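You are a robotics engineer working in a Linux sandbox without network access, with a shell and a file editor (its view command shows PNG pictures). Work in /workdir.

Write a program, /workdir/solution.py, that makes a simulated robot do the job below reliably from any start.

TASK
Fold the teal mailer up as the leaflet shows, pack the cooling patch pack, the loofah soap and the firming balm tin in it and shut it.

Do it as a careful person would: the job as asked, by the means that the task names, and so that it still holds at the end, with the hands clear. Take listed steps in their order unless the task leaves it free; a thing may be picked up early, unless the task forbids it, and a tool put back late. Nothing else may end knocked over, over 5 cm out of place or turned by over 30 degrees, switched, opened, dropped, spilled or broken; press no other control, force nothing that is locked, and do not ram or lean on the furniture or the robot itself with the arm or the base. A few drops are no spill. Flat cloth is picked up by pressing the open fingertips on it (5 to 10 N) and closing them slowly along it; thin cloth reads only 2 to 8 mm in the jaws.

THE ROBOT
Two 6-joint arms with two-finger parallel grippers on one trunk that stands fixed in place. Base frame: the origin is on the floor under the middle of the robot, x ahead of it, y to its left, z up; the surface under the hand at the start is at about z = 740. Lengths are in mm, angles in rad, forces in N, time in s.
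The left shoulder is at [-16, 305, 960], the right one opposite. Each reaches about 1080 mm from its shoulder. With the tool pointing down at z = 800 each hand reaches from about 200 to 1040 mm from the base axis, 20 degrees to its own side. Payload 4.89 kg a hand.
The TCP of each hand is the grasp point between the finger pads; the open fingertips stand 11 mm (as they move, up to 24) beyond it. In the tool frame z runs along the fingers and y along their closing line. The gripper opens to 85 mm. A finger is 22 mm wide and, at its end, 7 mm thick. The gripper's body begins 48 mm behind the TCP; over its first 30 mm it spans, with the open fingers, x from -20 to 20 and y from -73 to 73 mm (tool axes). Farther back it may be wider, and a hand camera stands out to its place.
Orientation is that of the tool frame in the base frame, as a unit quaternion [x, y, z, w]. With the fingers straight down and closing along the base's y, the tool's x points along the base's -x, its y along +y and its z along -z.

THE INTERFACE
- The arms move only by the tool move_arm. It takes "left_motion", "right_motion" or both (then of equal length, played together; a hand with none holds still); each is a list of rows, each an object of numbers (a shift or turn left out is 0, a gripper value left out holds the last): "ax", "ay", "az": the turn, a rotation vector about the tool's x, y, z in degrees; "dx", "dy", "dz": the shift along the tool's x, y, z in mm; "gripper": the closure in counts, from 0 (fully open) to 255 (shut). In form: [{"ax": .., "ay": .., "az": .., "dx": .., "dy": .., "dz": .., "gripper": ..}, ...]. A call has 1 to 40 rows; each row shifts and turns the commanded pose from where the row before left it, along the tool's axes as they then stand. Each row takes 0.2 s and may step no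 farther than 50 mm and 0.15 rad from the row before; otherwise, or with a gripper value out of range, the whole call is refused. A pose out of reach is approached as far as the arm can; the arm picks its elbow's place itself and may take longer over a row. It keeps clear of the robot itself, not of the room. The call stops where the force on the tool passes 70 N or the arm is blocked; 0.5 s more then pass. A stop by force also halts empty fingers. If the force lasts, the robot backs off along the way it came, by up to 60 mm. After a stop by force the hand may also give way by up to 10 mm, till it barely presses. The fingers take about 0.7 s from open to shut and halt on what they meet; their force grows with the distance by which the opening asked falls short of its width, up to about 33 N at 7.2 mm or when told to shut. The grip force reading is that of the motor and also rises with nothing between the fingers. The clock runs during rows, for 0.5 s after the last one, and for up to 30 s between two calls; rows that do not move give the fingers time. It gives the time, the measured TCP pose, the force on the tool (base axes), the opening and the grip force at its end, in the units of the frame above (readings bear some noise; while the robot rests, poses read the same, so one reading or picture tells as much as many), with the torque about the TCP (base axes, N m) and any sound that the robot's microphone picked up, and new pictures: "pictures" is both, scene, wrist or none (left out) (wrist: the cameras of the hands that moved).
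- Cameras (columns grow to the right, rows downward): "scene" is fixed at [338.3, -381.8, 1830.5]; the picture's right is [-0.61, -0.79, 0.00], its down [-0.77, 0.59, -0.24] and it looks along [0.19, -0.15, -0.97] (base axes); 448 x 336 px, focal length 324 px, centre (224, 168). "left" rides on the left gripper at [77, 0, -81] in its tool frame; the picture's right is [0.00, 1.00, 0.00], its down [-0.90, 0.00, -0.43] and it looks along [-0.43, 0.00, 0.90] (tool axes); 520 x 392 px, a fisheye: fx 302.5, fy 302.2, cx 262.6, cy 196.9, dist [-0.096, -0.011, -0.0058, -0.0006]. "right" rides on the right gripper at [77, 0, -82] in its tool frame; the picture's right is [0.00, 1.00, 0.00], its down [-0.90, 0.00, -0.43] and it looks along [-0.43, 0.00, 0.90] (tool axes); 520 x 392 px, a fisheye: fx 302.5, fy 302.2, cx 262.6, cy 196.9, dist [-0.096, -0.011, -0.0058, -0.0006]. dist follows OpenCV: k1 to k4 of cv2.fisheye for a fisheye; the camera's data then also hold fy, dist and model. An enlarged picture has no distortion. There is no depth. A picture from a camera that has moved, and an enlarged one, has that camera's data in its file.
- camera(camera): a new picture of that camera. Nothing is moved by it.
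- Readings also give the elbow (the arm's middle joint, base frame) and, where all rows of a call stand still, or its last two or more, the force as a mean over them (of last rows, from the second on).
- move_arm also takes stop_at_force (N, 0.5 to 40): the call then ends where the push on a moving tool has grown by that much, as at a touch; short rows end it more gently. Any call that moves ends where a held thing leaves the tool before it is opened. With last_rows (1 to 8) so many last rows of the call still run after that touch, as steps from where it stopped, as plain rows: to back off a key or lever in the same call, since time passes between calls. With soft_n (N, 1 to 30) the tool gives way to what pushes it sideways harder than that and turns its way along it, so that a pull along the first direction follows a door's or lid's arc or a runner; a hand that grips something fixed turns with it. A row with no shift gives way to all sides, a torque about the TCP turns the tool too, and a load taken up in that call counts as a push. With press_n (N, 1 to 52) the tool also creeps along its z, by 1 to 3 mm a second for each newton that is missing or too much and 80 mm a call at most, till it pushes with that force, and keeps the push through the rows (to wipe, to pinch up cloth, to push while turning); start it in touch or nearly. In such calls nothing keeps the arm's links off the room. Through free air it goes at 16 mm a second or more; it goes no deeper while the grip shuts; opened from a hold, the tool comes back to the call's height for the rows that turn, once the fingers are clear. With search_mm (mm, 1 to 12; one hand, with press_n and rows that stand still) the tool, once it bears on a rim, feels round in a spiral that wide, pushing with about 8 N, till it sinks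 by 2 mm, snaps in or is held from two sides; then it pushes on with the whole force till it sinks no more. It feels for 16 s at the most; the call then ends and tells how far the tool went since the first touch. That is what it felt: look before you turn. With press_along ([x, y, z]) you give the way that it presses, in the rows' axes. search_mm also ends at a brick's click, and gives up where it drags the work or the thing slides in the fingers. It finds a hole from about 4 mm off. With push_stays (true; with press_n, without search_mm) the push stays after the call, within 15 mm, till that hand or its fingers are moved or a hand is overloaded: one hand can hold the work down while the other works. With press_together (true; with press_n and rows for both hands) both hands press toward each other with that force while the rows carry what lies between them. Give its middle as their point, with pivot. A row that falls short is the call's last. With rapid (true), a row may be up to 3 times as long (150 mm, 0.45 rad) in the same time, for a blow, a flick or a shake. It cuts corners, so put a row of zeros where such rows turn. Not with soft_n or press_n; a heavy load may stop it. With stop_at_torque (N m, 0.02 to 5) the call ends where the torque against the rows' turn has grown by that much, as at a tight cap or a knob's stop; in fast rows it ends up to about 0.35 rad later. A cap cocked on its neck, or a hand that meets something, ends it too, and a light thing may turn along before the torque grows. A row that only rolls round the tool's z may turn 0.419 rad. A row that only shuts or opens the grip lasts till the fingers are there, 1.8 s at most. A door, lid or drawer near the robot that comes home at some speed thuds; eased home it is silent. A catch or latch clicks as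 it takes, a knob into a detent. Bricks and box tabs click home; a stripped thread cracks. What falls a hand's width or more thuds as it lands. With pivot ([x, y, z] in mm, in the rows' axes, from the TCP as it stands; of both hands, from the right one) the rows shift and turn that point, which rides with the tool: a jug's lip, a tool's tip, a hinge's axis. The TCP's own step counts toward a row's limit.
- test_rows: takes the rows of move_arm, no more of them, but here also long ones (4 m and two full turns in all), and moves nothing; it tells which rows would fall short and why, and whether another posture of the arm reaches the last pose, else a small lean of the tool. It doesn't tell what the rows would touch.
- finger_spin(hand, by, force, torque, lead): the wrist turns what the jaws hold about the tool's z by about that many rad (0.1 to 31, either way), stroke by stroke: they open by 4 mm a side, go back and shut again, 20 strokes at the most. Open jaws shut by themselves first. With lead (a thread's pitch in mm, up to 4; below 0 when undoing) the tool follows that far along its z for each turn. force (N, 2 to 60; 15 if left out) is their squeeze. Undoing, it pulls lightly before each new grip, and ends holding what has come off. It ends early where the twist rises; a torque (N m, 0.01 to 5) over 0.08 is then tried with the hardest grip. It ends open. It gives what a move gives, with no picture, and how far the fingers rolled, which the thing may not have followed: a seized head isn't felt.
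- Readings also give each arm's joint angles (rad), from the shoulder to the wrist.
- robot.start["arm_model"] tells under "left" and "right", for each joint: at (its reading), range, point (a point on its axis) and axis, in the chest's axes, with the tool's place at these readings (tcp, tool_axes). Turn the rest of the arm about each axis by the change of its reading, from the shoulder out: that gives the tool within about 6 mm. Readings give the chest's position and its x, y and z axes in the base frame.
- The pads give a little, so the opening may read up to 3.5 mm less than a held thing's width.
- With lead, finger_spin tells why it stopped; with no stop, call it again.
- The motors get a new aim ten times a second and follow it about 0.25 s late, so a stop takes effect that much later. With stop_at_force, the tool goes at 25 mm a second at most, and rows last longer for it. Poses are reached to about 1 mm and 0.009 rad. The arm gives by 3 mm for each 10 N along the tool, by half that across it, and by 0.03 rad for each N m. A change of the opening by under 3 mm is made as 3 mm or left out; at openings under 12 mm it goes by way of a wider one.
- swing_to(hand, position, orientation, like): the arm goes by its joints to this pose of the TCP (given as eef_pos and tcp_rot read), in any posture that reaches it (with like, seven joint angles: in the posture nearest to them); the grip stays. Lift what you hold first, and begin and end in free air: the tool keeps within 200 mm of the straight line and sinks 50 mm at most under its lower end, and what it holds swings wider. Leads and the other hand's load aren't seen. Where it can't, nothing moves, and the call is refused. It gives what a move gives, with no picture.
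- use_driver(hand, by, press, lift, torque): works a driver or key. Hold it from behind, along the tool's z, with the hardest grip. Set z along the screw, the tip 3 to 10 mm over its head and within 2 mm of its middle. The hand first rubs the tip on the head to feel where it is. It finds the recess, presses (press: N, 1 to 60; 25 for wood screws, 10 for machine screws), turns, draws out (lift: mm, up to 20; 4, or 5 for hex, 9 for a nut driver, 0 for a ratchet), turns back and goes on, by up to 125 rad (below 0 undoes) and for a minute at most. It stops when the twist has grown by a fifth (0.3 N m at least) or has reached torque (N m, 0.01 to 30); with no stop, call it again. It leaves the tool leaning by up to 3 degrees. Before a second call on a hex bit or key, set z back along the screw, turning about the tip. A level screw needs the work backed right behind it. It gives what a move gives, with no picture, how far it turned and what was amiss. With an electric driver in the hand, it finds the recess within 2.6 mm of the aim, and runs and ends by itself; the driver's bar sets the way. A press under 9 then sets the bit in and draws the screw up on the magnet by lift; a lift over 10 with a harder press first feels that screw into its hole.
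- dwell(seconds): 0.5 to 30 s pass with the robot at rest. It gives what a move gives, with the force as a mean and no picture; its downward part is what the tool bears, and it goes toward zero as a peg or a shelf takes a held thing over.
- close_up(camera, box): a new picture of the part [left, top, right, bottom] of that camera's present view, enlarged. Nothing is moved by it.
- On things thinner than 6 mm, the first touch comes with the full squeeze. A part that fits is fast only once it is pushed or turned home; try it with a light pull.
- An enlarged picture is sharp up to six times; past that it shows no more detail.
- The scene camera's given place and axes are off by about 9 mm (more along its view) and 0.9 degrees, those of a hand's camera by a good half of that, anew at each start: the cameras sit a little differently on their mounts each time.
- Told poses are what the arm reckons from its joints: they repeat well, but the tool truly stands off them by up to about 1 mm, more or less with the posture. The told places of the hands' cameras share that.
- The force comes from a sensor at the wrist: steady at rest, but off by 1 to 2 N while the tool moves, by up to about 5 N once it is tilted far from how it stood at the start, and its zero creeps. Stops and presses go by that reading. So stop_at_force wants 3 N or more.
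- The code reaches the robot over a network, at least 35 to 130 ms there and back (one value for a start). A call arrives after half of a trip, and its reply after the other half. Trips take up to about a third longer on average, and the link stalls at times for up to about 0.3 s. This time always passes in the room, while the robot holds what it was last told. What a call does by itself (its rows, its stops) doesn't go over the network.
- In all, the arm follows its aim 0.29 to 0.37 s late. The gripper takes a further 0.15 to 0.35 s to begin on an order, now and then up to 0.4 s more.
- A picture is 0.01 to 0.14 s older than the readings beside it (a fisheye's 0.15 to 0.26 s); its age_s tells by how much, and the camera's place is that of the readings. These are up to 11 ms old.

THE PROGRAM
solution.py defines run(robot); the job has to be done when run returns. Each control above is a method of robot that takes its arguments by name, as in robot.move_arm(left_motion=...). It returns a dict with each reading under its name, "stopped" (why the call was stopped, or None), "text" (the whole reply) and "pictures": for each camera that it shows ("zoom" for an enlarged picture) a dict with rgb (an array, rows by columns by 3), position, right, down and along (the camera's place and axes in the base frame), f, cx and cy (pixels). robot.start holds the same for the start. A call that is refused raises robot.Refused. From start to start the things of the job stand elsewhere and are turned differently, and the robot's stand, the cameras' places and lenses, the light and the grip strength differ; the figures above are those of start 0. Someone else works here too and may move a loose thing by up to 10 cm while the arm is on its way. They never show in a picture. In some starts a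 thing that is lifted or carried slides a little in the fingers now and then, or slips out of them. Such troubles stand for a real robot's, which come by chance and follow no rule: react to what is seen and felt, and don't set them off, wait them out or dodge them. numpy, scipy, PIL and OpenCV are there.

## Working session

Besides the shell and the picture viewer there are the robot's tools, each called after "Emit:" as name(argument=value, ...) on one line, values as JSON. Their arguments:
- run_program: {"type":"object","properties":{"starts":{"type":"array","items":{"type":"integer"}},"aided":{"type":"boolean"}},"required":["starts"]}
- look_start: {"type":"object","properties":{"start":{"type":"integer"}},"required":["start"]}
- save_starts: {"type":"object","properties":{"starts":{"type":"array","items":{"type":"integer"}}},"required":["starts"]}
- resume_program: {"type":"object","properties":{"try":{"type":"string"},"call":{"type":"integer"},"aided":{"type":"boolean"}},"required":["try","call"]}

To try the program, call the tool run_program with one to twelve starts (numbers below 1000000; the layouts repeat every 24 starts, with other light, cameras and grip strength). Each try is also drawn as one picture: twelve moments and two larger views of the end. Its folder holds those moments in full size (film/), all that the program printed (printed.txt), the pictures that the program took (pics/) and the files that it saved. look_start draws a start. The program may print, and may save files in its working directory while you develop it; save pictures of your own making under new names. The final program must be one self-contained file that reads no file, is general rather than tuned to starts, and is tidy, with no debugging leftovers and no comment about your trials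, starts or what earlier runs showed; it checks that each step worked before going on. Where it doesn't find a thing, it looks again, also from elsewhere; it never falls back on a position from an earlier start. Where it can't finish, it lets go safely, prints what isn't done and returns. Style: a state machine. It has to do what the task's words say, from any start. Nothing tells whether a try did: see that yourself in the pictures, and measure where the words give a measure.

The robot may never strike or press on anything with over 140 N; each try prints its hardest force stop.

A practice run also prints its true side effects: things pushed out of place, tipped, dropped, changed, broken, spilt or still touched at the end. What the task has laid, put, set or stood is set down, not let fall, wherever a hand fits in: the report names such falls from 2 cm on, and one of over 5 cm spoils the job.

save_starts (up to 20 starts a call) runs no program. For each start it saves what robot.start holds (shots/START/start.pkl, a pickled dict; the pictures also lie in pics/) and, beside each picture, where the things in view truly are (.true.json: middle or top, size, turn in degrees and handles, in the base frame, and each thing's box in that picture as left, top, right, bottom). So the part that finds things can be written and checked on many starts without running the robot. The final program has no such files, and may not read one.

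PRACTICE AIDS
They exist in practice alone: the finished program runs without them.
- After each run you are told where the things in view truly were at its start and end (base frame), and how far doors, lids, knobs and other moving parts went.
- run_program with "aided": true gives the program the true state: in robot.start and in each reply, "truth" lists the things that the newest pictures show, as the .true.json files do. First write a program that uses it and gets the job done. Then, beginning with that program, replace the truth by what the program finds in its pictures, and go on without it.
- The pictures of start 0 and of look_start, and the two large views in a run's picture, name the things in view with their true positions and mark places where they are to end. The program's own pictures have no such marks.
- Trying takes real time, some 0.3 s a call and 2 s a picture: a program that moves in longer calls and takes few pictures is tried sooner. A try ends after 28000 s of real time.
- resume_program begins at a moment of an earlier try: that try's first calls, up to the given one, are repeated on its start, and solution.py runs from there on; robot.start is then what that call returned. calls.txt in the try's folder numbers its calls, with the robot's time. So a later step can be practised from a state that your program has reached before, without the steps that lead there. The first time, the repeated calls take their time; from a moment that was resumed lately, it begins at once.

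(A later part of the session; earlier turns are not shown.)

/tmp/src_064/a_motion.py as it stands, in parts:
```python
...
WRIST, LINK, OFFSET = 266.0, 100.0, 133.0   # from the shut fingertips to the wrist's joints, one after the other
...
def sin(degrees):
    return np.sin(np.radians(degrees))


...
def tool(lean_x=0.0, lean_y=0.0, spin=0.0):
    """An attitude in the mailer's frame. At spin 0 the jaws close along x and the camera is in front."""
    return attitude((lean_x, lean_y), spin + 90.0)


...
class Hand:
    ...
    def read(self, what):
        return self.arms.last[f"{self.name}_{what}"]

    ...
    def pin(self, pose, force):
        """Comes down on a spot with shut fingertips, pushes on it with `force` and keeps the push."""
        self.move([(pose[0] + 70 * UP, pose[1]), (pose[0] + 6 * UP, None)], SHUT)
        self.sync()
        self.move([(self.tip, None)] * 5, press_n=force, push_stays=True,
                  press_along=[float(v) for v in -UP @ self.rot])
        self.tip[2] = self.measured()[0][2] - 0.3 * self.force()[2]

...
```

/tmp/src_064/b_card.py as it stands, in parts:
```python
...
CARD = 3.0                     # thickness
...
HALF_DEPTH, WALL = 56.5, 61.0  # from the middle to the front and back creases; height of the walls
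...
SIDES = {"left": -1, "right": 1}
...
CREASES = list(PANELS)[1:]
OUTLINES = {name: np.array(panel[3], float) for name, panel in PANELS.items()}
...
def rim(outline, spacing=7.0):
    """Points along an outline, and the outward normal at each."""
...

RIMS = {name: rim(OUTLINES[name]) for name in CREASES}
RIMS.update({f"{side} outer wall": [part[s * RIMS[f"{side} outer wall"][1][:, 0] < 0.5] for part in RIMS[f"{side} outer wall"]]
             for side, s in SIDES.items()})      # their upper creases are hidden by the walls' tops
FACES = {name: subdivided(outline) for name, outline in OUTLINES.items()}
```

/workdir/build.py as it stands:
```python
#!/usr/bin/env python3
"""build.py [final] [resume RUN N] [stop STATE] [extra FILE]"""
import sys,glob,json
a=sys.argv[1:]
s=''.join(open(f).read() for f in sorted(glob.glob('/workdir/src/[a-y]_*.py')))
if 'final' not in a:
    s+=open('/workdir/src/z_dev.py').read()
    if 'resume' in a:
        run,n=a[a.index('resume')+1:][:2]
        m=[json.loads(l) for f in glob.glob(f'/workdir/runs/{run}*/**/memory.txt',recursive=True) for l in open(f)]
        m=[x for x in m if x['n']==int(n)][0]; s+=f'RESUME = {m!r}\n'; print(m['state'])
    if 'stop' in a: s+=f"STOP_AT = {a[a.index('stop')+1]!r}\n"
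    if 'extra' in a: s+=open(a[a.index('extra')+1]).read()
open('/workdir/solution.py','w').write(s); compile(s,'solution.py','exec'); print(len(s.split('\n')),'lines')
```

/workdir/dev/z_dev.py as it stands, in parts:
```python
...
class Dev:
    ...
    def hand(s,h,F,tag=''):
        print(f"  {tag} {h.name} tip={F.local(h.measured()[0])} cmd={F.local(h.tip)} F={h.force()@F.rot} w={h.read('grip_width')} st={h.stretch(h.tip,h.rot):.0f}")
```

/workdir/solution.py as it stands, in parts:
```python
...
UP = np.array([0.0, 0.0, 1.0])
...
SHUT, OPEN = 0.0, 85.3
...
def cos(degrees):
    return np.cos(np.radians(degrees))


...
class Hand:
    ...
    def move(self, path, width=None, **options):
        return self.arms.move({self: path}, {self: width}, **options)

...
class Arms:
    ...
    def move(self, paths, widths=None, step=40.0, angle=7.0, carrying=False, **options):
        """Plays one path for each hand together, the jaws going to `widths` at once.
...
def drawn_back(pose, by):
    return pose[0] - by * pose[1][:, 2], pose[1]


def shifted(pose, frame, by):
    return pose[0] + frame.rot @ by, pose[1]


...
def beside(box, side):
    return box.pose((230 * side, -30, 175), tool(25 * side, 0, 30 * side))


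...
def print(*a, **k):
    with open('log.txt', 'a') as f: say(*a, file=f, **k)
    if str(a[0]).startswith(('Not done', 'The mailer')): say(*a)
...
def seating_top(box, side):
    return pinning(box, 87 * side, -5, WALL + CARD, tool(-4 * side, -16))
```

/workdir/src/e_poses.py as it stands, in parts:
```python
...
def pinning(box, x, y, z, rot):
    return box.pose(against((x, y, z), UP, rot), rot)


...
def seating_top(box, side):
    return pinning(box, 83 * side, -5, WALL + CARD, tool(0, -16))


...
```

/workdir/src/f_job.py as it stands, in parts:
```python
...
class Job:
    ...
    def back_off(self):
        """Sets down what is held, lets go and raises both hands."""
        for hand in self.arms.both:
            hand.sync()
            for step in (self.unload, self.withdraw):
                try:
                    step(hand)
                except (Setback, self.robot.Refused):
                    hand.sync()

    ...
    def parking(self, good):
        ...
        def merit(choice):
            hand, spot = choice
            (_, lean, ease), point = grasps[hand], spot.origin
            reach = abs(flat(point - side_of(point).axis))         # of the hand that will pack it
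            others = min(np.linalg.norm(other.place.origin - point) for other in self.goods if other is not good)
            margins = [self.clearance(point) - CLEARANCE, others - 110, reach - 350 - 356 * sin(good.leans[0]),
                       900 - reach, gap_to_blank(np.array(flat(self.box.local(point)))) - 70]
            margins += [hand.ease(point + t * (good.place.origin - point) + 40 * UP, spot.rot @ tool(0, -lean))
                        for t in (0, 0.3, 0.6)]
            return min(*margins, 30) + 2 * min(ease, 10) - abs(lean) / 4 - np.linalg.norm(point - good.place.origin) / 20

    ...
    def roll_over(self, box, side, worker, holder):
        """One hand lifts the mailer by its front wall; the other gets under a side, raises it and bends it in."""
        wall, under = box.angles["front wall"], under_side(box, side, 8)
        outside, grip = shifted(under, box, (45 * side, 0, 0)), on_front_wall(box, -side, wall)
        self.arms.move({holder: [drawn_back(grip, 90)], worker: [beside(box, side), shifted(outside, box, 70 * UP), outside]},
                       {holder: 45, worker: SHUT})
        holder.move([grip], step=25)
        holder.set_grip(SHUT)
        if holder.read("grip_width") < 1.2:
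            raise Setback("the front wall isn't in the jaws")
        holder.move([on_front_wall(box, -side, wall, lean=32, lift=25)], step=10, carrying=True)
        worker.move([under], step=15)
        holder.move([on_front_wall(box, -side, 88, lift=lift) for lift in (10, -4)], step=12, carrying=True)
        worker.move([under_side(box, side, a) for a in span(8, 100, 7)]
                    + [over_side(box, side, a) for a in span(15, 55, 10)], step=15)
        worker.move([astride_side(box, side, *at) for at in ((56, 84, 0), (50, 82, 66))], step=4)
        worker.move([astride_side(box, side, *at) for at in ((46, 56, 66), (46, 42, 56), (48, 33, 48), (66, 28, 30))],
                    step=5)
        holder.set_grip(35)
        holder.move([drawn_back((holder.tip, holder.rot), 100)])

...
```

```bash
cd /workdir; python3 - <<'EOF'
import re
p='src/e_poses.py'; s=open(p).read()
s=s.replace("pinning(box, 83 * side, -5, WALL + CARD, tool(0, -16))","pinning(box, 87 * side, -5, WALL + CARD, tool(-4 * side, -16))")
open(p,'w').write(s)
p='src/f_job.py'; s=open(p).read()
s=s.replace("""        for hand in self.arms.both:
            hand.pin(seating_top(box, hand.side), 25)""","""        for hand in (self.right, self.left):
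            hand.pin(seating_top(box, hand.side), 25)""")
s=s.replace("reach - 350 - 356 * sin(good.leans[0]),\n                       900 - reach,","900 - reach,\n                       reach - 350 - (WRIST + 90) * sin(good.leans[0]),\n                      ")
open(p,'w').write(s)
EOF
grep -n -A6 "margins = \[self.clearance" src/f_job.py; cat src/c_vision.py
```

```text
240:            margins = [self.clearance(point) - CLEARANCE, others - 110, 900 - reach,
241-                       reach - 350 - (WRIST + 90) * sin(good.leans[0]),
242-                       gap_to_blank(np.array(flat(self.box.local(point)))) - 70]
243-            margins += [hand.ease(point + t * (good.place.origin - point) + 40 * UP, spot.rot @ tool(0, -lean))
244-                        for t in (0, 0.3, 0.6)]
245-            return min(*margins, 30) + 2 * min(ease, 10) - abs(lean) / 4 - np.linalg.norm(point - good.place.origin) / 20
246-


# ---------------------------------------------------------------- seeing
MAP_CORNER, MAP_CELL, MAP_SHAPE = np.array([100.0, -1250.0]), 4.0, (530, 310)
EDGE_ON = 0.14                 # the edges of a panel seen at a flatter angle can't be told apart
MOUNT_DOUBT = np.array([4.0, 4.0, 4.0, 0.5, 0.5, 0.5])   # mm and degrees, in a camera's own axes


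class View:
    """One picture, its colours sorted, and its camera. `mount` corrects the camera's told place."""

    def __init__(self, name, picture, mount):
        self.name, self.picture, self.mount = name, picture, mount
        self.position = np.array(picture["position"], float)
        self.axes = np.array([picture["right"], picture["down"], picture["along"]], float)
        self.rgb = picture["rgb"].astype(np.float32)
        red, green, blue = cv2.split(cv2.GaussianBlur(self.rgb, (0, 0), 0.8))
        self.greenness = cv2.GaussianBlur(self.rgb[..., 1] - self.rgb[..., 0], (0, 0), 0.6)
        least, most = np.minimum(np.minimum(red, green), blue), np.maximum(np.maximum(red, green), blue)
        self.bright = np.percentile(least, 92)
        self.teal = (green > 1.35 * red + 5) & (blue > 0.8 * green) & (blue < 1.15 * green + 3)
        self.teal |= (green > 1.15 * red + 3) & (blue > 0.8 * green) & (blue < 1.5 * green) & (most < 0.45 * self.bright)
        self.pale = (least > 0.45 * self.bright) & (most < 1.35 * least) & (green > 0.9 * blue)
        rows, columns = np.indices(red.shape)
        by_fingers = (rows > picture["cy"] + 25) & (np.abs(columns - picture["cx"]) > 55) | (rows > picture["cy"] + 160)
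        dull = ((green < red + 1) & ~by_fingers).astype(np.uint8)
        self.ground = self.pale | (cv2.morphologyEx(dull, cv2.MORPH_OPEN, np.ones((11, 11))) > 0)
        cast = [np.median(channel[self.pale] / green[self.pale].clip(1)) if self.pale.any() else 1.0 for channel in (red, blue)]
        red, blue = red / cast[0], blue / cast[1]

        def over(channel, other, share, least, in_glare):
            return channel - other > np.minimum(share * other + least, in_glare)

        self.colours = {"blue": over(blue, red, 0.3, 8, 42) & over(blue, green, 0.22, 4, 24) & (green > 0.95 * red),
                        "yellow": over(red, blue, 0.5, 14, 55) & over(green, blue, 0.2, 6, 28) & (red > 1.03 * green),
                        "purple": over(red, green, 0.15, 7, 24) & over(blue, green, 0.35, 14, 45)}

    def pixels(self, points, mount=None):
        mount, lens = self.mount if mount is None else mount, self.picture
        x, y, z = np.moveaxis(((points - self.position) @ self.axes.T - mount[:3]) @ turn(mount[3:], 1.0), -1, 0)
        if lens.get("model") == "fisheye":
            off_axis = np.hypot(x, y) + 1e-9
            angle = np.arctan2(off_axis, z)
            bent = np.polyval([*lens["dist"][::-1], 1.0], np.minimum(angle, 1.2) ** 2)
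            scale = angle * bent / off_axis
        else:
            scale = 1 / np.maximum(z, 1.0)
        return np.stack([lens["f"] * scale * x + lens["cx"], lens.get("fy", lens["f"]) * scale * y + lens["cy"]], -1)

    @staticmethod
    def sample(image, pixels):
        """The image's values at an array of pixels with two leading axes; 0 outside."""
        return cv2.remap(image.astype(np.float32), pixels.astype(np.float32), None, cv2.INTER_LINEAR)

    def fill(self, faces):
        """The pixels that these flat faces cover."""
        covered = np.zeros(self.teal.shape, np.uint8)
        for face in faces:
            cv2.fillPoly(covered, [np.round(16 * self.pixels(face).clip(-2000, 2000)).astype(np.int32)], 1, shift=4)
        return covered > 0

    def from_above(self, image, height=0.0):
        """The image laid out on the map of the table's plane."""
        rows, columns = np.indices(MAP_SHAPE)
        x, y = np.moveaxis(MAP_CORNER + MAP_CELL * np.stack([columns, rows], -1), -1, 0)
        return self.sample(image, self.pixels(np.stack([x, y, np.full(x.shape, TABLE_Z + height)], -1)))

    def step_down(self, image, pixels, normals, reach, beyond=None):
        """Along each normal: how far from the pixel the image falls most steeply (nan if nowhere), and by how much."""
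        offsets = np.arange(-reach - 3, reach + 3.1, 0.5)
        lines = pixels[:, None] + offsets[:, None] * normals[:, None]
        values = self.sample(image, lines)
        fall = values[:, 3:-9] - values[:, 9:-3]
        fall *= self.sample(np.ones(image.shape), lines[:, 12:]) > 0.99
        if beyond is not None:
            fall *= beyond(lines)
        best, rows = (fall * (1 - 0.4 * np.abs(offsets[6:-6]) / reach)).argmax(1), np.arange(len(pixels))
        around = values[rows[:, None], best[:, None] + np.arange(13)]
        slopes = (around[:, :-1] - around[:, 1:]).clip(0) ** 2
        place = offsets[best] + 0.25 + 0.5 * (slopes @ np.arange(12)) / (slopes.sum(1) + 1e-9)
        return np.where(fall[rows, best] > 0, place, np.nan), fall[rows, best]


def improve(misses, values, prior, doubts, scale):
    """The values after robust Gauss-Newton steps for those that have a doubt."""
    free, values, miss = np.flatnonzero(doubts), values.copy(), misses(values)
    slopes = np.array([(misses(values + 0.05 * np.eye(len(values))[k]) - miss) / 0.05 for k in free])
    step = np.zeros(len(free))
    for _ in range(6):
        weights = 1 / (1 + ((miss + step @ slopes) / scale) ** 2) ** 2
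        spread = np.linalg.inv((slopes * weights) @ slopes.T + np.diag(doubts[free] ** -2.0))
        step = spread @ ((prior - values)[free] / doubts[free] ** 2 - slopes @ (weights * miss))
    values[free] += step
    return values


class Mailer(Frame):
    """The mailer's place and the angles of its creases."""

    def __init__(self, origin, yaw, angles=None):
        super().__init__((origin[0], origin[1], TABLE_Z), wrap(yaw))
        self.angles = {**dict.fromkeys(CREASES, 0.0), **(angles or {})}
        self.angles["lid"] = min(self.angles["lid"], 92.0)     # there it lies on the walls

    def bent(self, angles):
        return Mailer(self.origin, self.yaw, {**self.angles, **angles})

    def panels(self):
        return {name: (self.rot @ rot, self.point(shift)) for name, (rot, shift) in folded(self.angles).items()}

    def covers(self, view):
        return view.fill(at_height(FACES[name], z) @ rot.T + shift
                         for name, (rot, shift) in self.panels().items() for z in (0, CARD))

    def explains(self, views):
        """Pixels of teal that it covers in the views, less those of the table that it covers."""
        return sum(int(view.teal[covered].sum()) - int(view.pale[covered].sum())
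                   for view in views for covered in [self.covers(view)])

    def scanned(self, views, crease):
        """The mailer with this crease at whatever angle suits the views best, the present one if they don't tell."""
        now = self.angles[crease]
        angle = max([now, *range(0, 121, 8)], key=lambda a: self.bent({crease: a}).explains(views) - 5 * abs(a - now))
        return self.bent({crease: angle})

    def searched(self, views):
        """The mailer moved to where it suits the views best."""
        best = self
        for step in (48, 48, 24, 24, 12, 12, 6):
            moves = step * np.vstack([np.zeros(3), np.eye(3), -np.eye(3)])
            best = max((Mailer(best.origin + (x, y, 0), best.yaw + turned / 3, best.angles) for x, y, turned in moves),
                       key=lambda moved: moved.explains(views))
        return best

    def skyline(self, view, reach):
        """Points of its edges that stand against the ground: panels, flat places, normals and the pixels seen."""
        panels, names, points, pixels, normals = self.panels(), [], [], [], []
        for name, (own, outward) in RIMS.items():
            rot, shift = panels[name]
            facing = unit(view.position - at_height(own, HINGE_Z) @ rot.T - shift) @ rot[:, 2]
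            if np.abs(facing).mean() < EDGE_ON:
                continue
            own = at_height(own, CARD * (facing > 0))
            here = view.pixels(own @ rot.T + shift)
            along = unit(view.pixels((own + at_height(outward[:, ::-1] * (1, -1), 0)) @ rot.T + shift) - here)
            across = along[:, ::-1] * (1, -1)
            out = view.pixels((own + at_height(outward, 0)) @ rot.T + shift) - here
            names += [name] * len(own)
            points.append(own)
            pixels.append(here)
            normals.append(across * np.sign((across * out).sum(1, keepdims=True)))
        names, points, pixels, normals = np.array(names), np.vstack(points), np.vstack(pixels), np.vstack(normals)
        probes = pixels[:, None] + np.array([4.5, 8.0])[:, None] * normals[:, None]
        free = view.sample(self.covers(view), probes).max(1) < 0.2

        def teal_ends(lines):
            teal, ground = view.sample(view.teal, lines), view.sample(view.ground, lines + 1.5 * normals[:, None])
            return (teal[:, :-12] > 0.5) & (ground[:, 12:] > 0.5)

        offsets, _ = view.step_down(view.greenness, pixels, normals, reach, teal_ends)
        found = free & np.isfinite(offsets)
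        return names[found], points[found], normals[found], (pixels + offsets[:, None] * normals)[found]

    def fitted(self, views, doubts, reaches=(24, 12, 6, 3), mounts=False):
        """The mailer moved and bent, within the doubts of its creases, till its edges lie on those in the views.

        With `mounts` the cameras' mounts are fitted too."""
        names, cameras = list(doubts), sorted({view.name for view in views})
        first = {camera: 3 + len(names) + 6 * k for k, camera in enumerate(cameras)}
        prior = np.concatenate([[*self.origin[:2], self.yaw], [self.angles[name] for name in names],
                                np.zeros(6 * len(cameras))])
        spread = np.concatenate([[30.0, 30.0, 15.0], list(doubts.values()), np.tile(MOUNT_DOUBT * mounts, len(cameras))])
        values = prior.copy()
        for view in views:
            values[first[view.name]:][:6] = view.mount

        def mailer(v):
            return Mailer(v[:2], v[2], {**self.angles, **dict(zip(names, v[3:]))})

        def misses(v):
            panels, out = mailer(v).panels(), []
            for view, (owners, points, normals, seen) in zip(views, edges):
                places = np.zeros_like(points)
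                for name in set(owners):
                    places[owners == name] = points[owners == name] @ panels[name][0].T + panels[name][1]
                out.append(((view.pixels(places, v[first[view.name]:][:6]) - seen) * normals).sum(1))
            return np.concatenate(out)

        for reach in reaches:
            edges = [mailer(values).skyline(view, reach) for view in views]
            values = improve(misses, values, prior, spread, max(reach / 2, 1.5))
            for view in views:
                view.mount = values[first[view.name]:][:6]
        result = mailer(values)
        close = np.abs(misses(values)) < 1.5
        result.agreeing, result.agreement = int(close.sum()), close.sum() / (len(close) + 1)
        return result


def find_blank(views):
    """The flat blank, roughly, wherever it lies on the map; None if it isn't seen."""
    teal = sum(view.from_above(view.teal, CARD) for view in views)
    pale = sum(view.from_above(view.pale, CARD) for view in views)
    evidence, size = np.clip(2 * teal - pale, -1, 1), 161
    blank = flat_blank(MAP_CELL, size).astype(np.float32)
    ring = cv2.dilate(blank, np.ones((11, 11))) - blank
    padded, best = cv2.copyMakeBorder(evidence, *[size // 2] * 4, cv2.BORDER_CONSTANT), (-np.inf,)
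    for yaw in range(-180, 180, 4):
        pattern = cv2.warpAffine(blank - 0.5 * ring, cv2.getRotationMatrix2D((size // 2,) * 2, -yaw, 1), (size, size))
        _, score, _, cell = cv2.minMaxLoc(cv2.matchTemplate(padded, pattern, cv2.TM_CCORR))
        best = max(best, (score, cell, yaw))
    return Mailer(MAP_CORNER + MAP_CELL * np.array(best[1]), best[2]) if best[0] > 0.55 * blank.sum() else None


def find_table(views, on_it):
    """The table's frame, roughly: origin at its near left corner, x along the near edge. `on_it` is a point on it."""
    seen = sum(view.from_above(np.ones(view.teal.shape)) for view in views)
    top = sum(view.from_above(view.pale | view.teal) for view in views)
    level = np.where(seen > 0.5, 2 * (top > 0.4 * seen) - 1, 0).astype(np.float32)
    along, depths, best = np.arange(-900, 500, MAP_CELL), np.arange(-520, 440, MAP_CELL), (-np.inf,)
    for yaw in range(-130, 0):
        frame = Frame(on_it, yaw)
        grid = frame.origin[:2] + along[:, None] * frame.rot[:2, 0] + depths[:, None, None] * frame.rot[:2, 1]
        strip = View.sample(level, (grid - MAP_CORNER) / MAP_CELL)
        rise = rises(strip[:, np.abs(along) < 500].sum(1)) * (depths < 0)
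        best = max(best, (rise.max(), yaw, rise.argmax(), strip), key=lambda found: found[0])
    strength, yaw, row, strip = best
    rise = rises(strip[row + 4:row + 100].sum(0)) * (along < -100)
    corner = along[rise.argmax()] if rise.max() > 250 else along[0]
    return Frame(Frame(on_it, yaw).point(corner, depths[row], 0), yaw) if strength > 600 else None


def rises(values, width=5):
    return np.convolve(values, [1] * width + [0] + [-1] * width, "same")


def fit_table(table, views, near, reaches=(16, 8, 4)):
    """The table's frame set to its near edge as seen within 300 mm of a point; None if the edge isn't seen there."""
    middle = table.local(near)[0]
    points = np.array([(x, 0, 0) for x in np.arange(max(middle - 300, 20), middle + 300, 6.0)])

    def frame(v):
        return Frame(Frame(table.point(middle, v[0], 0), table.yaw + v[1]).point(-middle, 0, 0), table.yaw + v[1])

    def misses(v):
        return np.concatenate([((view.pixels(frame(v).point(points[found])) - seen[found]) * normals[found]).sum(1)
                               for view, (found, normals, seen) in zip(views, edges)])

    values = np.zeros(2)
    for reach in reaches:
        edges = []
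        for view in views:
            pixels = view.pixels(frame(values).point(points))
            normals = unit(view.pixels(frame(values).point(points + (1, 0, 0))) - pixels)[:, ::-1] * (1, -1)
            normals *= np.sign(((view.pixels(frame(values).point(points - (0, 1, 0))) - pixels) * normals).sum(1))[:, None]
            offsets, fall = view.step_down(view.rgb[..., 1], pixels, normals, reach, lambda lines: (
                (view.sample(view.pale, lines[:, :-12]) > 0.5) & (view.sample(view.teal, lines[:, 12:]) < 0.5)))
            edges.append((fall > 0.2 * view.bright, normals, pixels + offsets[:, None] * normals))
        values = improve(misses, values, np.zeros(2), np.array([30.0, 3.0]), reach / 3)
    return frame(values) if (np.abs(misses(values)) < 1.5).sum() >= 20 else None


class Good:
    """One of the things to be packed. A carton's top has a band of its colour along one edge; the tin's is all colour."""

    def __init__(self, name, colour, size, berth, end, leans):
        self.name, self.colour, self.berth, self.end, self.leans = name, colour, berth, end, leans
        self.length, self.width, self.height = size
        self.place = None          # a Frame under its middle, x along its length
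        self.parked = self.inside = self.hidden = False
        self.pushes = 4            # that may still be tried to get it to its end of the box
        a, b = self.length / 2, self.width / 2
        self.is_round = a == b
        if self.is_round:          # points of the top's edges, the way it gets brighter there, and coloured points
            ring = np.array([(cos(t), sin(t)) for t in range(0, 360, 8)])
            self.edges, self.brighter, self.tinted = (a - 3.3) * ring, ring, (a - 6.5) * ring
        else:
            along = np.arange(4 - a, a - 3, 6.0)
            white, outward = rim(np.array([(a, b / 2), (-a, b / 2), (-a, -b), (a, -b)]), 4.0)
            self.edges = np.vstack([white, [(x, b) for x in along] * 2])
            self.brighter = np.vstack([-outward, [(0, y) for y in (1, -1) for _ in along]])
            self.tinted = np.array([(x, y * b) for x in along for y in (0.6, 0.9)])

    def spotted(self, view, table):
        """Its place on the free part of the table, at one of the patches of its colour; None if it isn't seen."""
        mask = cv2.dilate((view.from_above(view.colours[self.colour], self.height) > 0.4).astype(np.uint8), None)
        _, _, stats, middles = cv2.connectedComponentsWithStats(mask)
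        for k in np.argsort(-stats[1:, cv2.CC_STAT_AREA]) + 1:
            point = np.append(MAP_CORNER + MAP_CELL * middles[k], TABLE_Z)
            x, depth, _ = table.local(point)
            if 20 < stats[k, cv2.CC_STAT_AREA] < 700 and 0 < x < TABLE_WIDTH and 0 < depth < FREE_DEPTH + 30:
                if place := self.fitted(view, point):
                    return place
        return None

    def fitted(self, view, near, floor=TABLE_Z, reach=55):
        """Its place within `reach` of a point, by the edges and the colour of its top; None if nothing looks like it."""
        half = reach + 48
        y, x = np.indices((2 * half + 1,) * 2) - half
        pixels = view.pixels(np.stack([near[0] + x, near[1] + y, np.full(x.shape, floor + self.height)], -1))
        down, right = np.gradient(cv2.GaussianBlur(np.log(view.sample(view.rgb, pixels) + 20).mean(2), (0, 0), 1.0))
        slopes = [(right * cos(t) + down * sin(t) - np.abs(down * cos(t) - right * sin(t))).clip(0) for t in range(0, 360, 15)]
        edginess = [slope / (slope + 0.025) for slope in slopes]
        tint = view.sample(view.colours[self.colour], pixels)

        def likeness(yaw, shifted_by):
            """For all places at once; `shifted_by` gives a map's values at an offset from these places."""
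            rot = turn(UP, yaw)[:2, :2]
            ways = np.round(np.angle(self.brighter @ rot.T @ (1, 1j), deg=True) / 15).astype(int) % 24
            edges = np.mean([shifted_by(edginess[way], point) for way, point in zip(ways, self.edges @ rot.T)], 0)
            tinted = np.mean([shifted_by(tint, point) for point in self.tinted @ rot.T], 0)
            return edges * np.minimum(0.4 + 3 * tinted, 1.0)

        def best(yaws, shifted_by):
            maps = np.array([likeness(yaw, shifted_by) for yaw in yaws])
            k, row, column = np.unravel_index(maps.argmax(), maps.shape)
            return maps.max(), yaws[k], np.array([column, row]) - maps.shape[1] // 2

        def coarse(image, point):
            column, row = np.round(point + 48).astype(int)
            return image[row:row + 2 * reach + 1, column:column + 2 * reach + 1]

        def fine(image, point):
            return cv2.getRectSubPix(image.astype(np.float32), (5, 5), tuple(half + middle + point))

        _, yaw, middle = best([0.0] if self.is_round else np.arange(0.0, 360, 4), coarse)
        score, yaw, step = best([0.0] if self.is_round else yaw + np.arange(-3.0, 3.1), fine)
        return Frame((*(near[:2] + middle + step), floor), yaw) if score > 0.38 else None


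def goods():
    """In the order of packing. The jaws fit only into the middle of the box: a good is set down at its berth, with
    the hand leaning so that it clears the lid and the front wall, and then pushed along to x = end."""
    return [Good("firming balm tin", "purple", (49, 49, 19), berth=(15, 26), end=56, leans=(18, 46)),
            Good("cooling patch pack", "blue", (75, 46, 18), berth=(-16, 4), end=-53, leans=(10, 34)),
            Good("loofah soap", "yellow", (66, 44, 20), berth=(8, -13), end=None, leans=(6, 22))]
```

```bash
cd /workdir; cat src/d_slide.py
```

```text
# ---------------------------------------------------------------- sliding the blank
FRICTION_MIDDLE, FRICTION_RADIUS = 55j, 140.0
# Hollow corners of the outline: where a fingertip sits, the way it comes in, the ways it can push (degrees).
NOOKS = [(153.3 - 65.8j, 135, (95, 115, 135, 155, 175)), (153.3 + 65.8j, 225, (185, 205, 225, 245, 265)),
         (124 + 124j, 190, (160, 180, 200, 220, 240)), (90 + 234j, 215, (185, 200, 220, 240))]
NOOKS += [(-seat.conjugate(), 180 - entry, tuple(180 - way for way in ways)) for seat, entry, ways in NOOKS]
STROKE = np.concatenate([np.arange(0.0, 40, 5), np.arange(40.0, 361, 10)])


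def heading(degrees):
    return np.exp(1j * np.radians(degrees))


def flat(p):
    return complex(p[0], p[1])


def solid(c, height):
    return np.array([c.real, c.imag, TABLE_Z + height])


def gap_to_blank(places, gaps=cv2.distanceTransform(1 - flat_blank(4.0, 321), cv2.DIST_L2, 5) * 4.0):
    """Distance from places in the mailer's frame to the flat blank."""
    column, row = (np.clip(np.round(v / 4.0 + 160), 0, 320).astype(int) for v in (places.real, places.imag))
    return gaps[row, column]


class Slider:
    """Plans fingertip pushes on the flat blank. Places in the table's plane are complex numbers."""

    def __init__(self, arms, obstacles, goal):
        self.arms, self.table, self.goal, self.obstacles = arms, arms.table, goal, [flat(p) for p in obstacles]
        self.strokes = [(seat, entry, way) for seat, entry, ways in NOOKS for way in ways]
        self.seats = np.array([[seat] for seat, _, _ in self.strokes])
        ways = heading(np.array([[way] for _, _, way in self.strokes]))
        spin = ((self.seats - FRICTION_MIDDLE).conjugate() * ways).imag / FRICTION_RADIUS ** 2 + 1e-9
        pivot = FRICTION_MIDDLE + 1j * ways / spin
        self.turns = np.exp(1j * np.sign(spin) * STROKE / np.abs(self.seats - pivot))
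        self.shifts = pivot * (1 - self.turns)
        self.hull = cv2.convexHull(np.vstack(list(OUTLINES.values())).astype(np.float32))[:, 0] @ np.array([1, 1j])

    def in_table(self, c):
        return (c - flat(self.table.origin)) * heading(-self.table.yaw)

    def trouble(self, place, facing):
        """How far the blank in these poses is into the back of the table, toward an edge or into a thing."""
        deepest = self.in_table(place[..., None] + facing[..., None] * self.hull).imag.max(-1)
        middle = self.in_table(place + facing * FRICTION_MIDDLE)
        out = [deepest - FREE_DEPTH + 10, 90 - middle.imag, 110 - middle.real]
        return np.array(out + [65 - gap_to_blank((p - place) / facing) for p in self.obstacles]).clip(0)

    def in_reach(self, hand, finger):
        """Whether the hand gets there with its forearm clear of the stands and its wrist clear of both shoulders."""
        away = finger - flat(hand.axis)
        reach = np.abs(away).clip(OFFSET + 1)
        ahead = np.sqrt(reach ** 2 - OFFSET ** 2)
        forearm = flat(hand.axis) + away * (ahead - LINK) / (ahead + 1j * hand.side * OFFSET)
        return ((reach > 345) & (reach < 930) & (self.in_table(forearm).imag < FREE_DEPTH - 20)
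                & (np.abs(finger - flat(self.arms.on(-hand.side).axis)) > 420))

    def successors(self, place, facing):
        places, facings = place + facing * self.shifts, facing * self.turns
        trouble = self.trouble(places, facings)
        fine = (trouble <= trouble[:, :, :1] + 2).all(0)
        finger = places + facings * self.seats
        on_table = self.in_table(finger)
        fine &= (on_table.imag > 25) & (on_table.imag < FREE_DEPTH - 45) & (on_table.real > 35)
        for p in self.obstacles:
            fine &= np.abs(finger - p) > 90
        by_hand = np.logical_and.accumulate([fine & self.in_reach(hand, finger) for hand in self.arms.both], axis=2)
        by_hand[:, :, 0] = False
        return places, facings, by_hand.any(0)

    def miss(self, place, facing):
        """How far off the goal a pose is; the place along the table's edge matters least."""
        off = (place - flat(self.goal.origin)) * heading(-self.goal.yaw)
        turned = np.angle(facing / heading(self.goal.yaw), deg=True)
        return np.sqrt((np.abs(off.real) - 12).clip(0) ** 2 * 0.25 + off.imag ** 2 + (2.5 * turned) ** 2)

    def plan(self, now, near):
        """The first push of the shortest series that brings the blank near the goal: (stroke, steps) or None."""
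        beam = [(flat(now.origin), heading(now.yaw), None)]
        best = (self.miss(*beam[0][:2]) - 1, None)
        for depth in range(7):
            found = []
            for place, facing, first in beam:
                places, facings, fine = self.successors(place, facing)
                miss = self.miss(places, facings)
                found += [(miss[k, n], places[k, n], facings[k, n], first or (k, n)) for k, n in np.argwhere(fine)]
            found.sort(key=lambda node: node[0])
            if found and found[0][0] + 3 * depth < best[0]:
                best = (found[0][0] + 3 * depth, found[0][3])
            if not found or found[0][0] < near:
                break
            cells, grain = {}, np.clip(found[0][0] / 3, 6, 35)
            for _, place, facing, first in found:
                cell = round(place.real / grain), round(place.imag / grain), round(np.angle(facing) * 175 / grain)
                cells.setdefault(cell, (place, facing, first))
                if len(cells) == 80:
                    break
            beam = list(cells.values())
        return best[1]

    def finger_path(self, now, stroke, steps):
        """Where the fingertip comes down, its way from the nook on, and the blank's heading along that way."""
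        seat, entry, _ = self.strokes[stroke]
        place, facing = flat(now.origin), heading(now.yaw)
        way = place + facing * (self.shifts[stroke, :steps + 1] + self.turns[stroke, :steps + 1] * seat)
        yaws = now.yaw + np.degrees(np.unwrap(np.angle(self.turns[stroke, :steps + 1])))
        return place + facing * (seat - 22 * heading(entry)), way, yaws
```

```bash
cd /workdir; python3 - <<'EOF'
p='src/c_vision.py'; s=open(p).read()
s=s.replace("""        cast = [np.median(channel[self.pale] / green[self.pale].clip(1)) if self.pale.any() else 1.0 for channel in (red, blue)]
""","""        cast = [np.median(channel[self.pale] / green[self.pale].clip(1)) if self.pale.any() else 1.0
                for channel in (red, blue)]
""")
s=s.replace("""        slopes = [(right * cos(t) + down * sin(t) - np.abs(down * cos(t) - right * sin(t))).clip(0) for t in range(0, 360, 15)]
""","""        slopes = [(right * cos(t) + down * sin(t) - np.abs(down * cos(t) - right * sin(t))).clip(0)
                  for t in range(0, 360, 15)]
""")
open(p,'w').write(s)
p='src/b_card.py'; s=open(p).read()
old=s[s.index('RIMS = {name: rim'):s.index('FACES = ')]
new='''RIMS = {name: rim(OUTLINES[name]) for name in CREASES}
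RIMS.update({wall: [part[s * RIMS[wall][1][:, 0] < 0.5] for part in RIMS[wall]]     # the tops hide these walls' upper creases
             for side, s in SIDES.items() for wall in [f"{side} outer wall"]})
'''
new='''RIMS = {name: rim(OUTLINES[name]) for name in CREASES}
RIMS.update({wall: [part[s * RIMS[wall][1][:, 0] < 0.5] for part in RIMS[wall]]     # their upper creases are hidden
             for side, s in SIDES.items() for wall in [f"{side} outer wall"]})
'''
s=s.replace(old,new)
open(p,'w').write(s)
EOF
./build.py final; awk 'length>124{print FILENAME": "FNR": "length}' solution.py; python3 -m pyflakes solution.py 2>&1 | head; python3 - <<'EOF'
import re,collections
s=open('/workdir/solution.py').read()
names=re.findall(r'^\s*(?:def|class) (\w+)',s,re.M)+re.findall(r'\b([A-Z][A-Z_]{2,})\b',s)+re.findall(r'self\.(\w+)',s)
for n in sorted(set(names)):
    if len(re.findall(r'\b'+n+r'\b',s))<2: print('once',n)
EOF
python3 mc.py 20 2>&1 | tail -5
```

```text
1699 lines
solution.py: 1485: 126
python3.13: No module named pyflakes
once BORDER_CONSTANT
once INTER_LINEAR
once MORPH_OPEN
once TCP
once TM_CCORR
once back_wall
once drag
once front_wall
once lift_back
once survey
Still running in the background as job /tmp/bash_jobs.1000/b5c05ba7bf7e (pid 11383).
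```

```bash
cd /workdir; kill -- -$(cat /tmp/bash_jobs.1000/b5c05ba7bf7e/pid); sed -n 1485p solution.py; python3 - <<'EOF'
p='/workdir/src/f_job.py'; s=open(p).read()
old="""        self.arms.move({holder: [drawn_back(grip, 90)], worker: [beside(box, side), shifted(outside, box, 70 * UP), outside]},
                       {holder: 45, worker: SHUT})
"""
new="""        way = [beside(box, side), shifted(outside, box, 70 * UP), outside]
        self.arms.move({holder: [drawn_back(grip, 90)], worker: way}, {holder: 45, worker: SHUT})
"""
assert old in s
open(p,'w').write(s.replace(old,new))
EOF
./build.py final; awk 'length>124{print FILENAME": "FNR": "length}' solution.py; cp -r src /tmp/src_068
```

```text
        self.arms.move({holder: [drawn_back(grip, 90)], worker: [beside(box, side), shifted(outside, box, 70 * UP), outside]},
1699 lines
```

Emit:
run_program(starts=[132,133,134,135,136,137,138,139,140,141,142,143])

```text
start 132: the program ran to its end; ended at 763 s after 341 calls; force stops 0; side effects: none; picture: runs/068_start132/film.png
truly, at the start (base frame, mm): teal mailer middle [765.0, -66.0, 741.0], turned -33.0 degrees; cooling patch pack middle [455.0, 241.0, 749.0], turned -4.0 degrees; teal mailer inside top [768.0, -63.0, 743.0], turned -33.0 degrees; loofah soap middle [705.0, 273.0, 750.0], turned -152.0 degrees; firming balm tin middle [936.0, -295.0, 749.0], turned 154.0 degrees; wiring chart middle [803.0, 422.0, 873.0], turned 135.0 degrees; teal mailer left lid wing middle [771.0, 136.0, 741.0], turned to 0.0 degrees (shut 90.0, open 0.0); teal mailer left front ear middle [622.0, -77.0, 741.0], turned to -0.0 degrees (shut 90.0, open 0.0); teal mailer front wall middle [719.0, -139.0, 741.0], turned to 0.0 degrees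 (shut 90.0, open 0.0); teal mailer left back ear middle [715.0, 68.0, 741.0], turned to 0.0 degrees (shut 90.0, open 0.0); teal mailer left inner wall middle [604.0, 37.0, 741.0], turned to 0.0 degrees (shut 90.0, open 0.0); teal mailer left wall top middle [632.0, 19.0, 741.0], turned to 0.0 degrees (shut 90.0, open 0.0); teal mailer left outer wall middle [661.0, 0.0, 741.0], turned to -0.0 degrees (shut 90.0, open 0.0); teal mailer right front ear middle [816.0, -201.0, 741.0], turned to -0.0 degrees (shut 90.0, open 0.0); teal mailer lid middle [858.0, 79.0, 741.0], turned to -0.0 degrees (shut 90.0, open 0.0); teal mailer tuck flap middle [902.0, 148.0, 741.0], turned to -0.0 degrees (shut 90.0, open 0.0)
truly, at the end (base frame, mm): teal mailer left wall top middle [639.0, 81.0, 802.0], turned to 93.7 degrees (shut 90.0, open 0.0); teal mailer right wall top middle [697.0, -90.0, 802.0], turned to 91.7 degrees (shut 90.0, open 0.0); teal mailer left lid wing middle [642.0, 74.0, 778.0], turned to 89.0 degrees (shut 90.0, open 0.0); teal mailer right lid wing middle [695.0, -82.0, 778.0], turned to 90.4 degrees (shut 90.0, open 0.0); teal mailer left outer wall middle [638.0, 84.0, 772.0], turned to 89.6 degrees (shut 90.0, open 0.0); teal mailer left inner wall middle [641.0, 78.0, 772.0], turned to 85.6 degrees (shut 90.0, open 0.0); teal mailer right outer wall middle [698.0, -93.0, 772.0], turned to 89.5 degrees (shut 90.0, open 0.0); teal mailer right inner wall middle [696.0, -86.0, 772.0], turned to 87.7 degrees (shut 90.0, open 0.0); teal mailer lid middle [669.0, -4.0, 800.0], turned to 91.0 degrees (shut 90.0, open 0.0); teal mailer tuck flap middle [617.0, -21.0, 771.0], turned to 88.6 degrees (shut 90.0, open 0.0); teal mailer front wall middle [614.0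, -22.0, 772.0], turned to 89.2 degrees (shut 90.0, open 0.0); teal mailer back wall middle [721.0, 14.0, 772.0], turned to 91.1 degrees (shut 90.0, open 0.0); wiring chart middle [803.0, 422.0, 873.0], turned 135.0 degrees
truly, parts that move: teal mailer left lid wing turns from 90 (shut) to 0 (open) degrees: 0 at the start, -1.4 to 153.8 on the way, 89 at the end; teal mailer left front ear turns from 90 (shut) to 0 (open) degrees: -0 at the start, -8.5 to 138.8 on the way, 89.5 at the end; teal mailer front wall turns from 90 (shut) to 0 (open) degrees: 0 at the start, -3.2 to 139 on the way, 89.2 at the end; teal mailer left back ear turns from 90 (shut) to 0 (open) degrees: 0 at the start, -10.4 to 135.4 on the way, 89.5 at the end; teal mailer left inner wall turns from 90 (shut) to 0 (open) degrees: 0 at the start, 0 to 106.4 on the way, 85.6 at the end; teal mailer left wall top turns from 90 (shut) to 0 (open) degrees: 0 at the start, 0 to 98.5 on the way, 93.7 at the end; teal mailer left outer wall turns from 90 (shut) to 0 (open) degrees: -0 at the start, -0 to 90.4 on the way, 89.6 at the end; teal mailer right front ear turns from 90 (shut) to 0 (open) degrees: -0 at the start, -8.5 to 141.1 on the way, 89.5 at the end
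The mailer is folded, packed and shut.

start 133: the program ran to its end; ended at 810 s after 359 calls; force stops 0; side effects: none; picture: runs/068_start133/film.png
truly, at the start (base frame, mm): teal mailer middle [424.0, -511.0, 741.0], turned -86.0 degrees; cooling patch pack middle [495.0, -95.0, 749.0], turned -27.0 degrees; teal mailer inside top [428.0, -511.0, 743.0], turned -86.0 degrees; loofah soap middle [635.0, -227.0, 750.0], turned -107.0 degrees; firming balm tin middle [524.0, -818.0, 749.0], turned 52.0 degrees; teal mailer right outer wall middle [434.0, -635.0, 741.0], turned to -0.0 degrees (shut 90.0, open 0.0); teal mailer right back ear middle [519.0, -619.0, 741.0], turned to 0.0 degrees (shut 90.0, open 0.0); teal mailer right wall top middle [437.0, -669.0, 741.0], turned to 0.0 degrees (shut 90.0, open 0.0); teal mailer right inner wall middle [439.0, -702.0, 741.0], turned to 0.0 degrees (shut 90.0, open 0.0); teal mailer back wall middle [511.0, -504.0, 741.0], turned to -0.0 degrees (shut 90.0, open 0.0); teal mailer right front ear middle [348.0, -632.0, 741.0], turned to -0.0 degrees (shut 90.0, open 0.0); teal mailer right lid wing middle [605.0, -602.0, 741.0], turned to 0.0 degrees (shut 90.0, open 0.0); teal mailer front wall middle [338.0, -518.0, 741.0], turned to -0.0 degrees (shut 90.0, open 0.0); teal mailer lid middle [596.0, -498.0, 741.0], turned to -0.0 degrees (shut 90.0, open 0.0); teal mailer left back ear middle [501.0, -390.0, 741.0], turned to 0.0 degrees (shut 90.0, open 0.0); teal mailer left outer wall middle [415.0, -388.0, 741.0], turned to -0.0 degrees (shut 90.0, open 0.0)
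truly, at the end (base frame, mm): teal mailer left wall top middle [530.0, 13.0, 802.0], turned to 93.5 degrees (shut 90.0, open 0.0); teal mailer right wall top middle [526.0, -168.0, 803.0], turned to 84.7 degrees (shut 90.0, open 0.0); teal mailer left lid wing middle [531.0, 4.0, 778.0], turned to 90.7 degrees (shut 90.0, open 0.0); teal mailer right lid wing middle [527.0, -160.0, 778.0], turned to 89.0 degrees (shut 90.0, open 0.0); teal mailer left outer wall middle [530.0, 16.0, 772.0], turned to 89.6 degrees (shut 90.0, open 0.0); teal mailer right outer wall middle [526.0, -171.0, 772.0], turned to 89.6 degrees (shut 90.0, open 0.0); teal mailer left inner wall middle [530.0, 9.0, 772.0], turned to 85.8 degrees (shut 90.0, open 0.0); teal mailer right inner wall middle [526.0, -164.0, 773.0], turned to 94.6 degrees (shut 90.0, open 0.0); teal mailer lid middle [529.0, -78.0, 800.0], turned to 91.3 degrees (shut 90.0, open 0.0); teal mailer front wall middle [471.0, -76.0, 772.0], turned to 89.3 degrees (shut 90.0, open 0.0); teal mailer tuck flap middle [474.0, -77.0, 771.0], turned to 88.3 degrees (shut 90.0, open 0.0); teal mailer back wall middle [584.0, -79.0, 772.0], turned to 91.1 degrees (shut 90.0, open 0.0); wiring chart middle [866.0, -170.0, 873.0], turned 90.0 degrees
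truly, parts that move: teal mailer right outer wall turns from 90 (shut) to 0 (open) degrees: -0 at the start, -0 to 90.4 on the way, 89.6 at the end; teal mailer right back ear turns from 90 (shut) to 0 (open) degrees: 0 at the start, -14.6 to 135.9 on the way, 89.5 at the end; teal mailer right wall top turns from 90 (shut) to 0 (open) degrees: 0 at the start, -0.5 to 85.9 on the way, 84.7 at the end; teal mailer right inner wall turns from 90 (shut) to 0 (open) degrees: 0 at the start, 0 to 115.3 on the way, 94.6 at the end; teal mailer back wall turns from 90 (shut) to 0 (open) degrees: -0 at the start, -0.4 to 143.1 on the way, 91.1 at the end; teal mailer right front ear turns from 90 (shut) to 0 (open) degrees: -0 at the start, -12.8 to 141.5 on the way, 89.5 at the end; teal mailer right lid wing turns from 90 (shut) to 0 (open) degrees: 0 at the start, -1.6 to 156.2 on the way, 89 at the end; teal mailer front wall turns from 90 (shut) to 0 (open) degrees: -0 at the start, -3.2 to 141 on the way, 89.3 at the end
Setback while trying to slide the blank to the table's edge: the fingertip caught on something
Setback while trying to slide the blank to the table's edge: the fingertip caught on something
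The mailer is folded, packed and shut.

start 134: the program ran to its end; ended at 807 s after 350 calls; force stops 0; side effects: none; picture: runs/068_start134/film.png
truly, at the start (base frame, mm): teal mailer middle [728.0, 155.0, 741.0], turned -70.0 degrees; cooling patch pack middle [485.0, 367.0, 749.0], turned -17.0 degrees; teal mailer inside top [732.0, 156.0, 743.0], turned -70.0 degrees; loofah soap middle [550.0, 263.0, 750.0], turned -144.0 degrees; firming balm tin middle [932.0, -126.0, 749.0], turned 159.0 degrees; teal mailer left inner wall middle [662.0, 334.0, 741.0], turned to 0.0 degrees (shut 90.0, open 0.0); teal mailer left wall top middle [673.0, 303.0, 741.0], turned to 0.0 degrees (shut 90.0, open 0.0); wiring chart middle [839.0, 598.0, 873.0], turned 135.0 degrees; teal mailer left outer wall middle [685.0, 271.0, 741.0], turned to -0.0 degrees (shut 90.0, open 0.0); teal mailer left front ear middle [608.0, 233.0, 741.0], turned to -0.0 degrees (shut 90.0, open 0.0); teal mailer left back ear middle [768.0, 292.0, 741.0], turned to 0.0 degrees (shut 90.0, open 0.0); teal mailer right front ear middle [687.0, 17.0, 741.0], turned to -0.0 degrees (shut 90.0, open 0.0); teal mailer right inner wall middle [794.0, -25.0, 741.0], turned to 0.0 degrees (shut 90.0, open 0.0); teal mailer right wall top middle [783.0, 7.0, 741.0], turned to 0.0 degrees (shut 90.0, open 0.0); teal mailer left lid wing middle [854.0, 313.0, 741.0], turned to 0.0 degrees (shut 90.0, open 0.0); teal mailer right outer wall middle [771.0, 38.0, 741.0], turned to -0.0 degrees (shut 90.0, open 0.0)
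truly, at the end (base frame, mm): teal mailer left wall top middle [708.0, 243.0, 802.0], turned to 92.8 degrees (shut 90.0, open 0.0); teal mailer right wall top middle [746.0, 67.0, 802.0], turned to 91.7 degrees (shut 90.0, open 0.0); teal mailer left lid wing middle [710.0, 235.0, 778.0], turned to 90.7 degrees (shut 90.0, open 0.0); teal mailer right lid wing middle [745.0, 75.0, 778.0], turned to 90.4 degrees (shut 90.0, open 0.0); teal mailer left outer wall middle [707.0, 246.0, 772.0], turned to 89.6 degrees (shut 90.0, open 0.0); teal mailer right outer wall middle [746.0, 64.0, 772.0], turned to 89.6 degrees (shut 90.0, open 0.0); teal mailer left inner wall middle [708.0, 239.0, 772.0], turned to 86.6 degrees (shut 90.0, open 0.0); teal mailer right inner wall middle [745.0, 71.0, 772.0], turned to 87.6 degrees (shut 90.0, open 0.0); teal mailer lid middle [727.0, 155.0, 800.0], turned to 91.3 degrees (shut 90.0, open 0.0); teal mailer front wall middle [671.0, 143.0, 772.0], turned to 89.3 degrees (shut 90.0, open 0.0); teal mailer tuck flap middle [674.0, 144.0, 771.0], turned to 88.2 degrees (shut 90.0, open 0.0); teal mailer back wall middle [781.0, 167.0, 772.0], turned to 91.0 degrees (shut 90.0, open 0.0); wiring chart middle [839.0, 598.0, 873.0], turned 135.0 degrees
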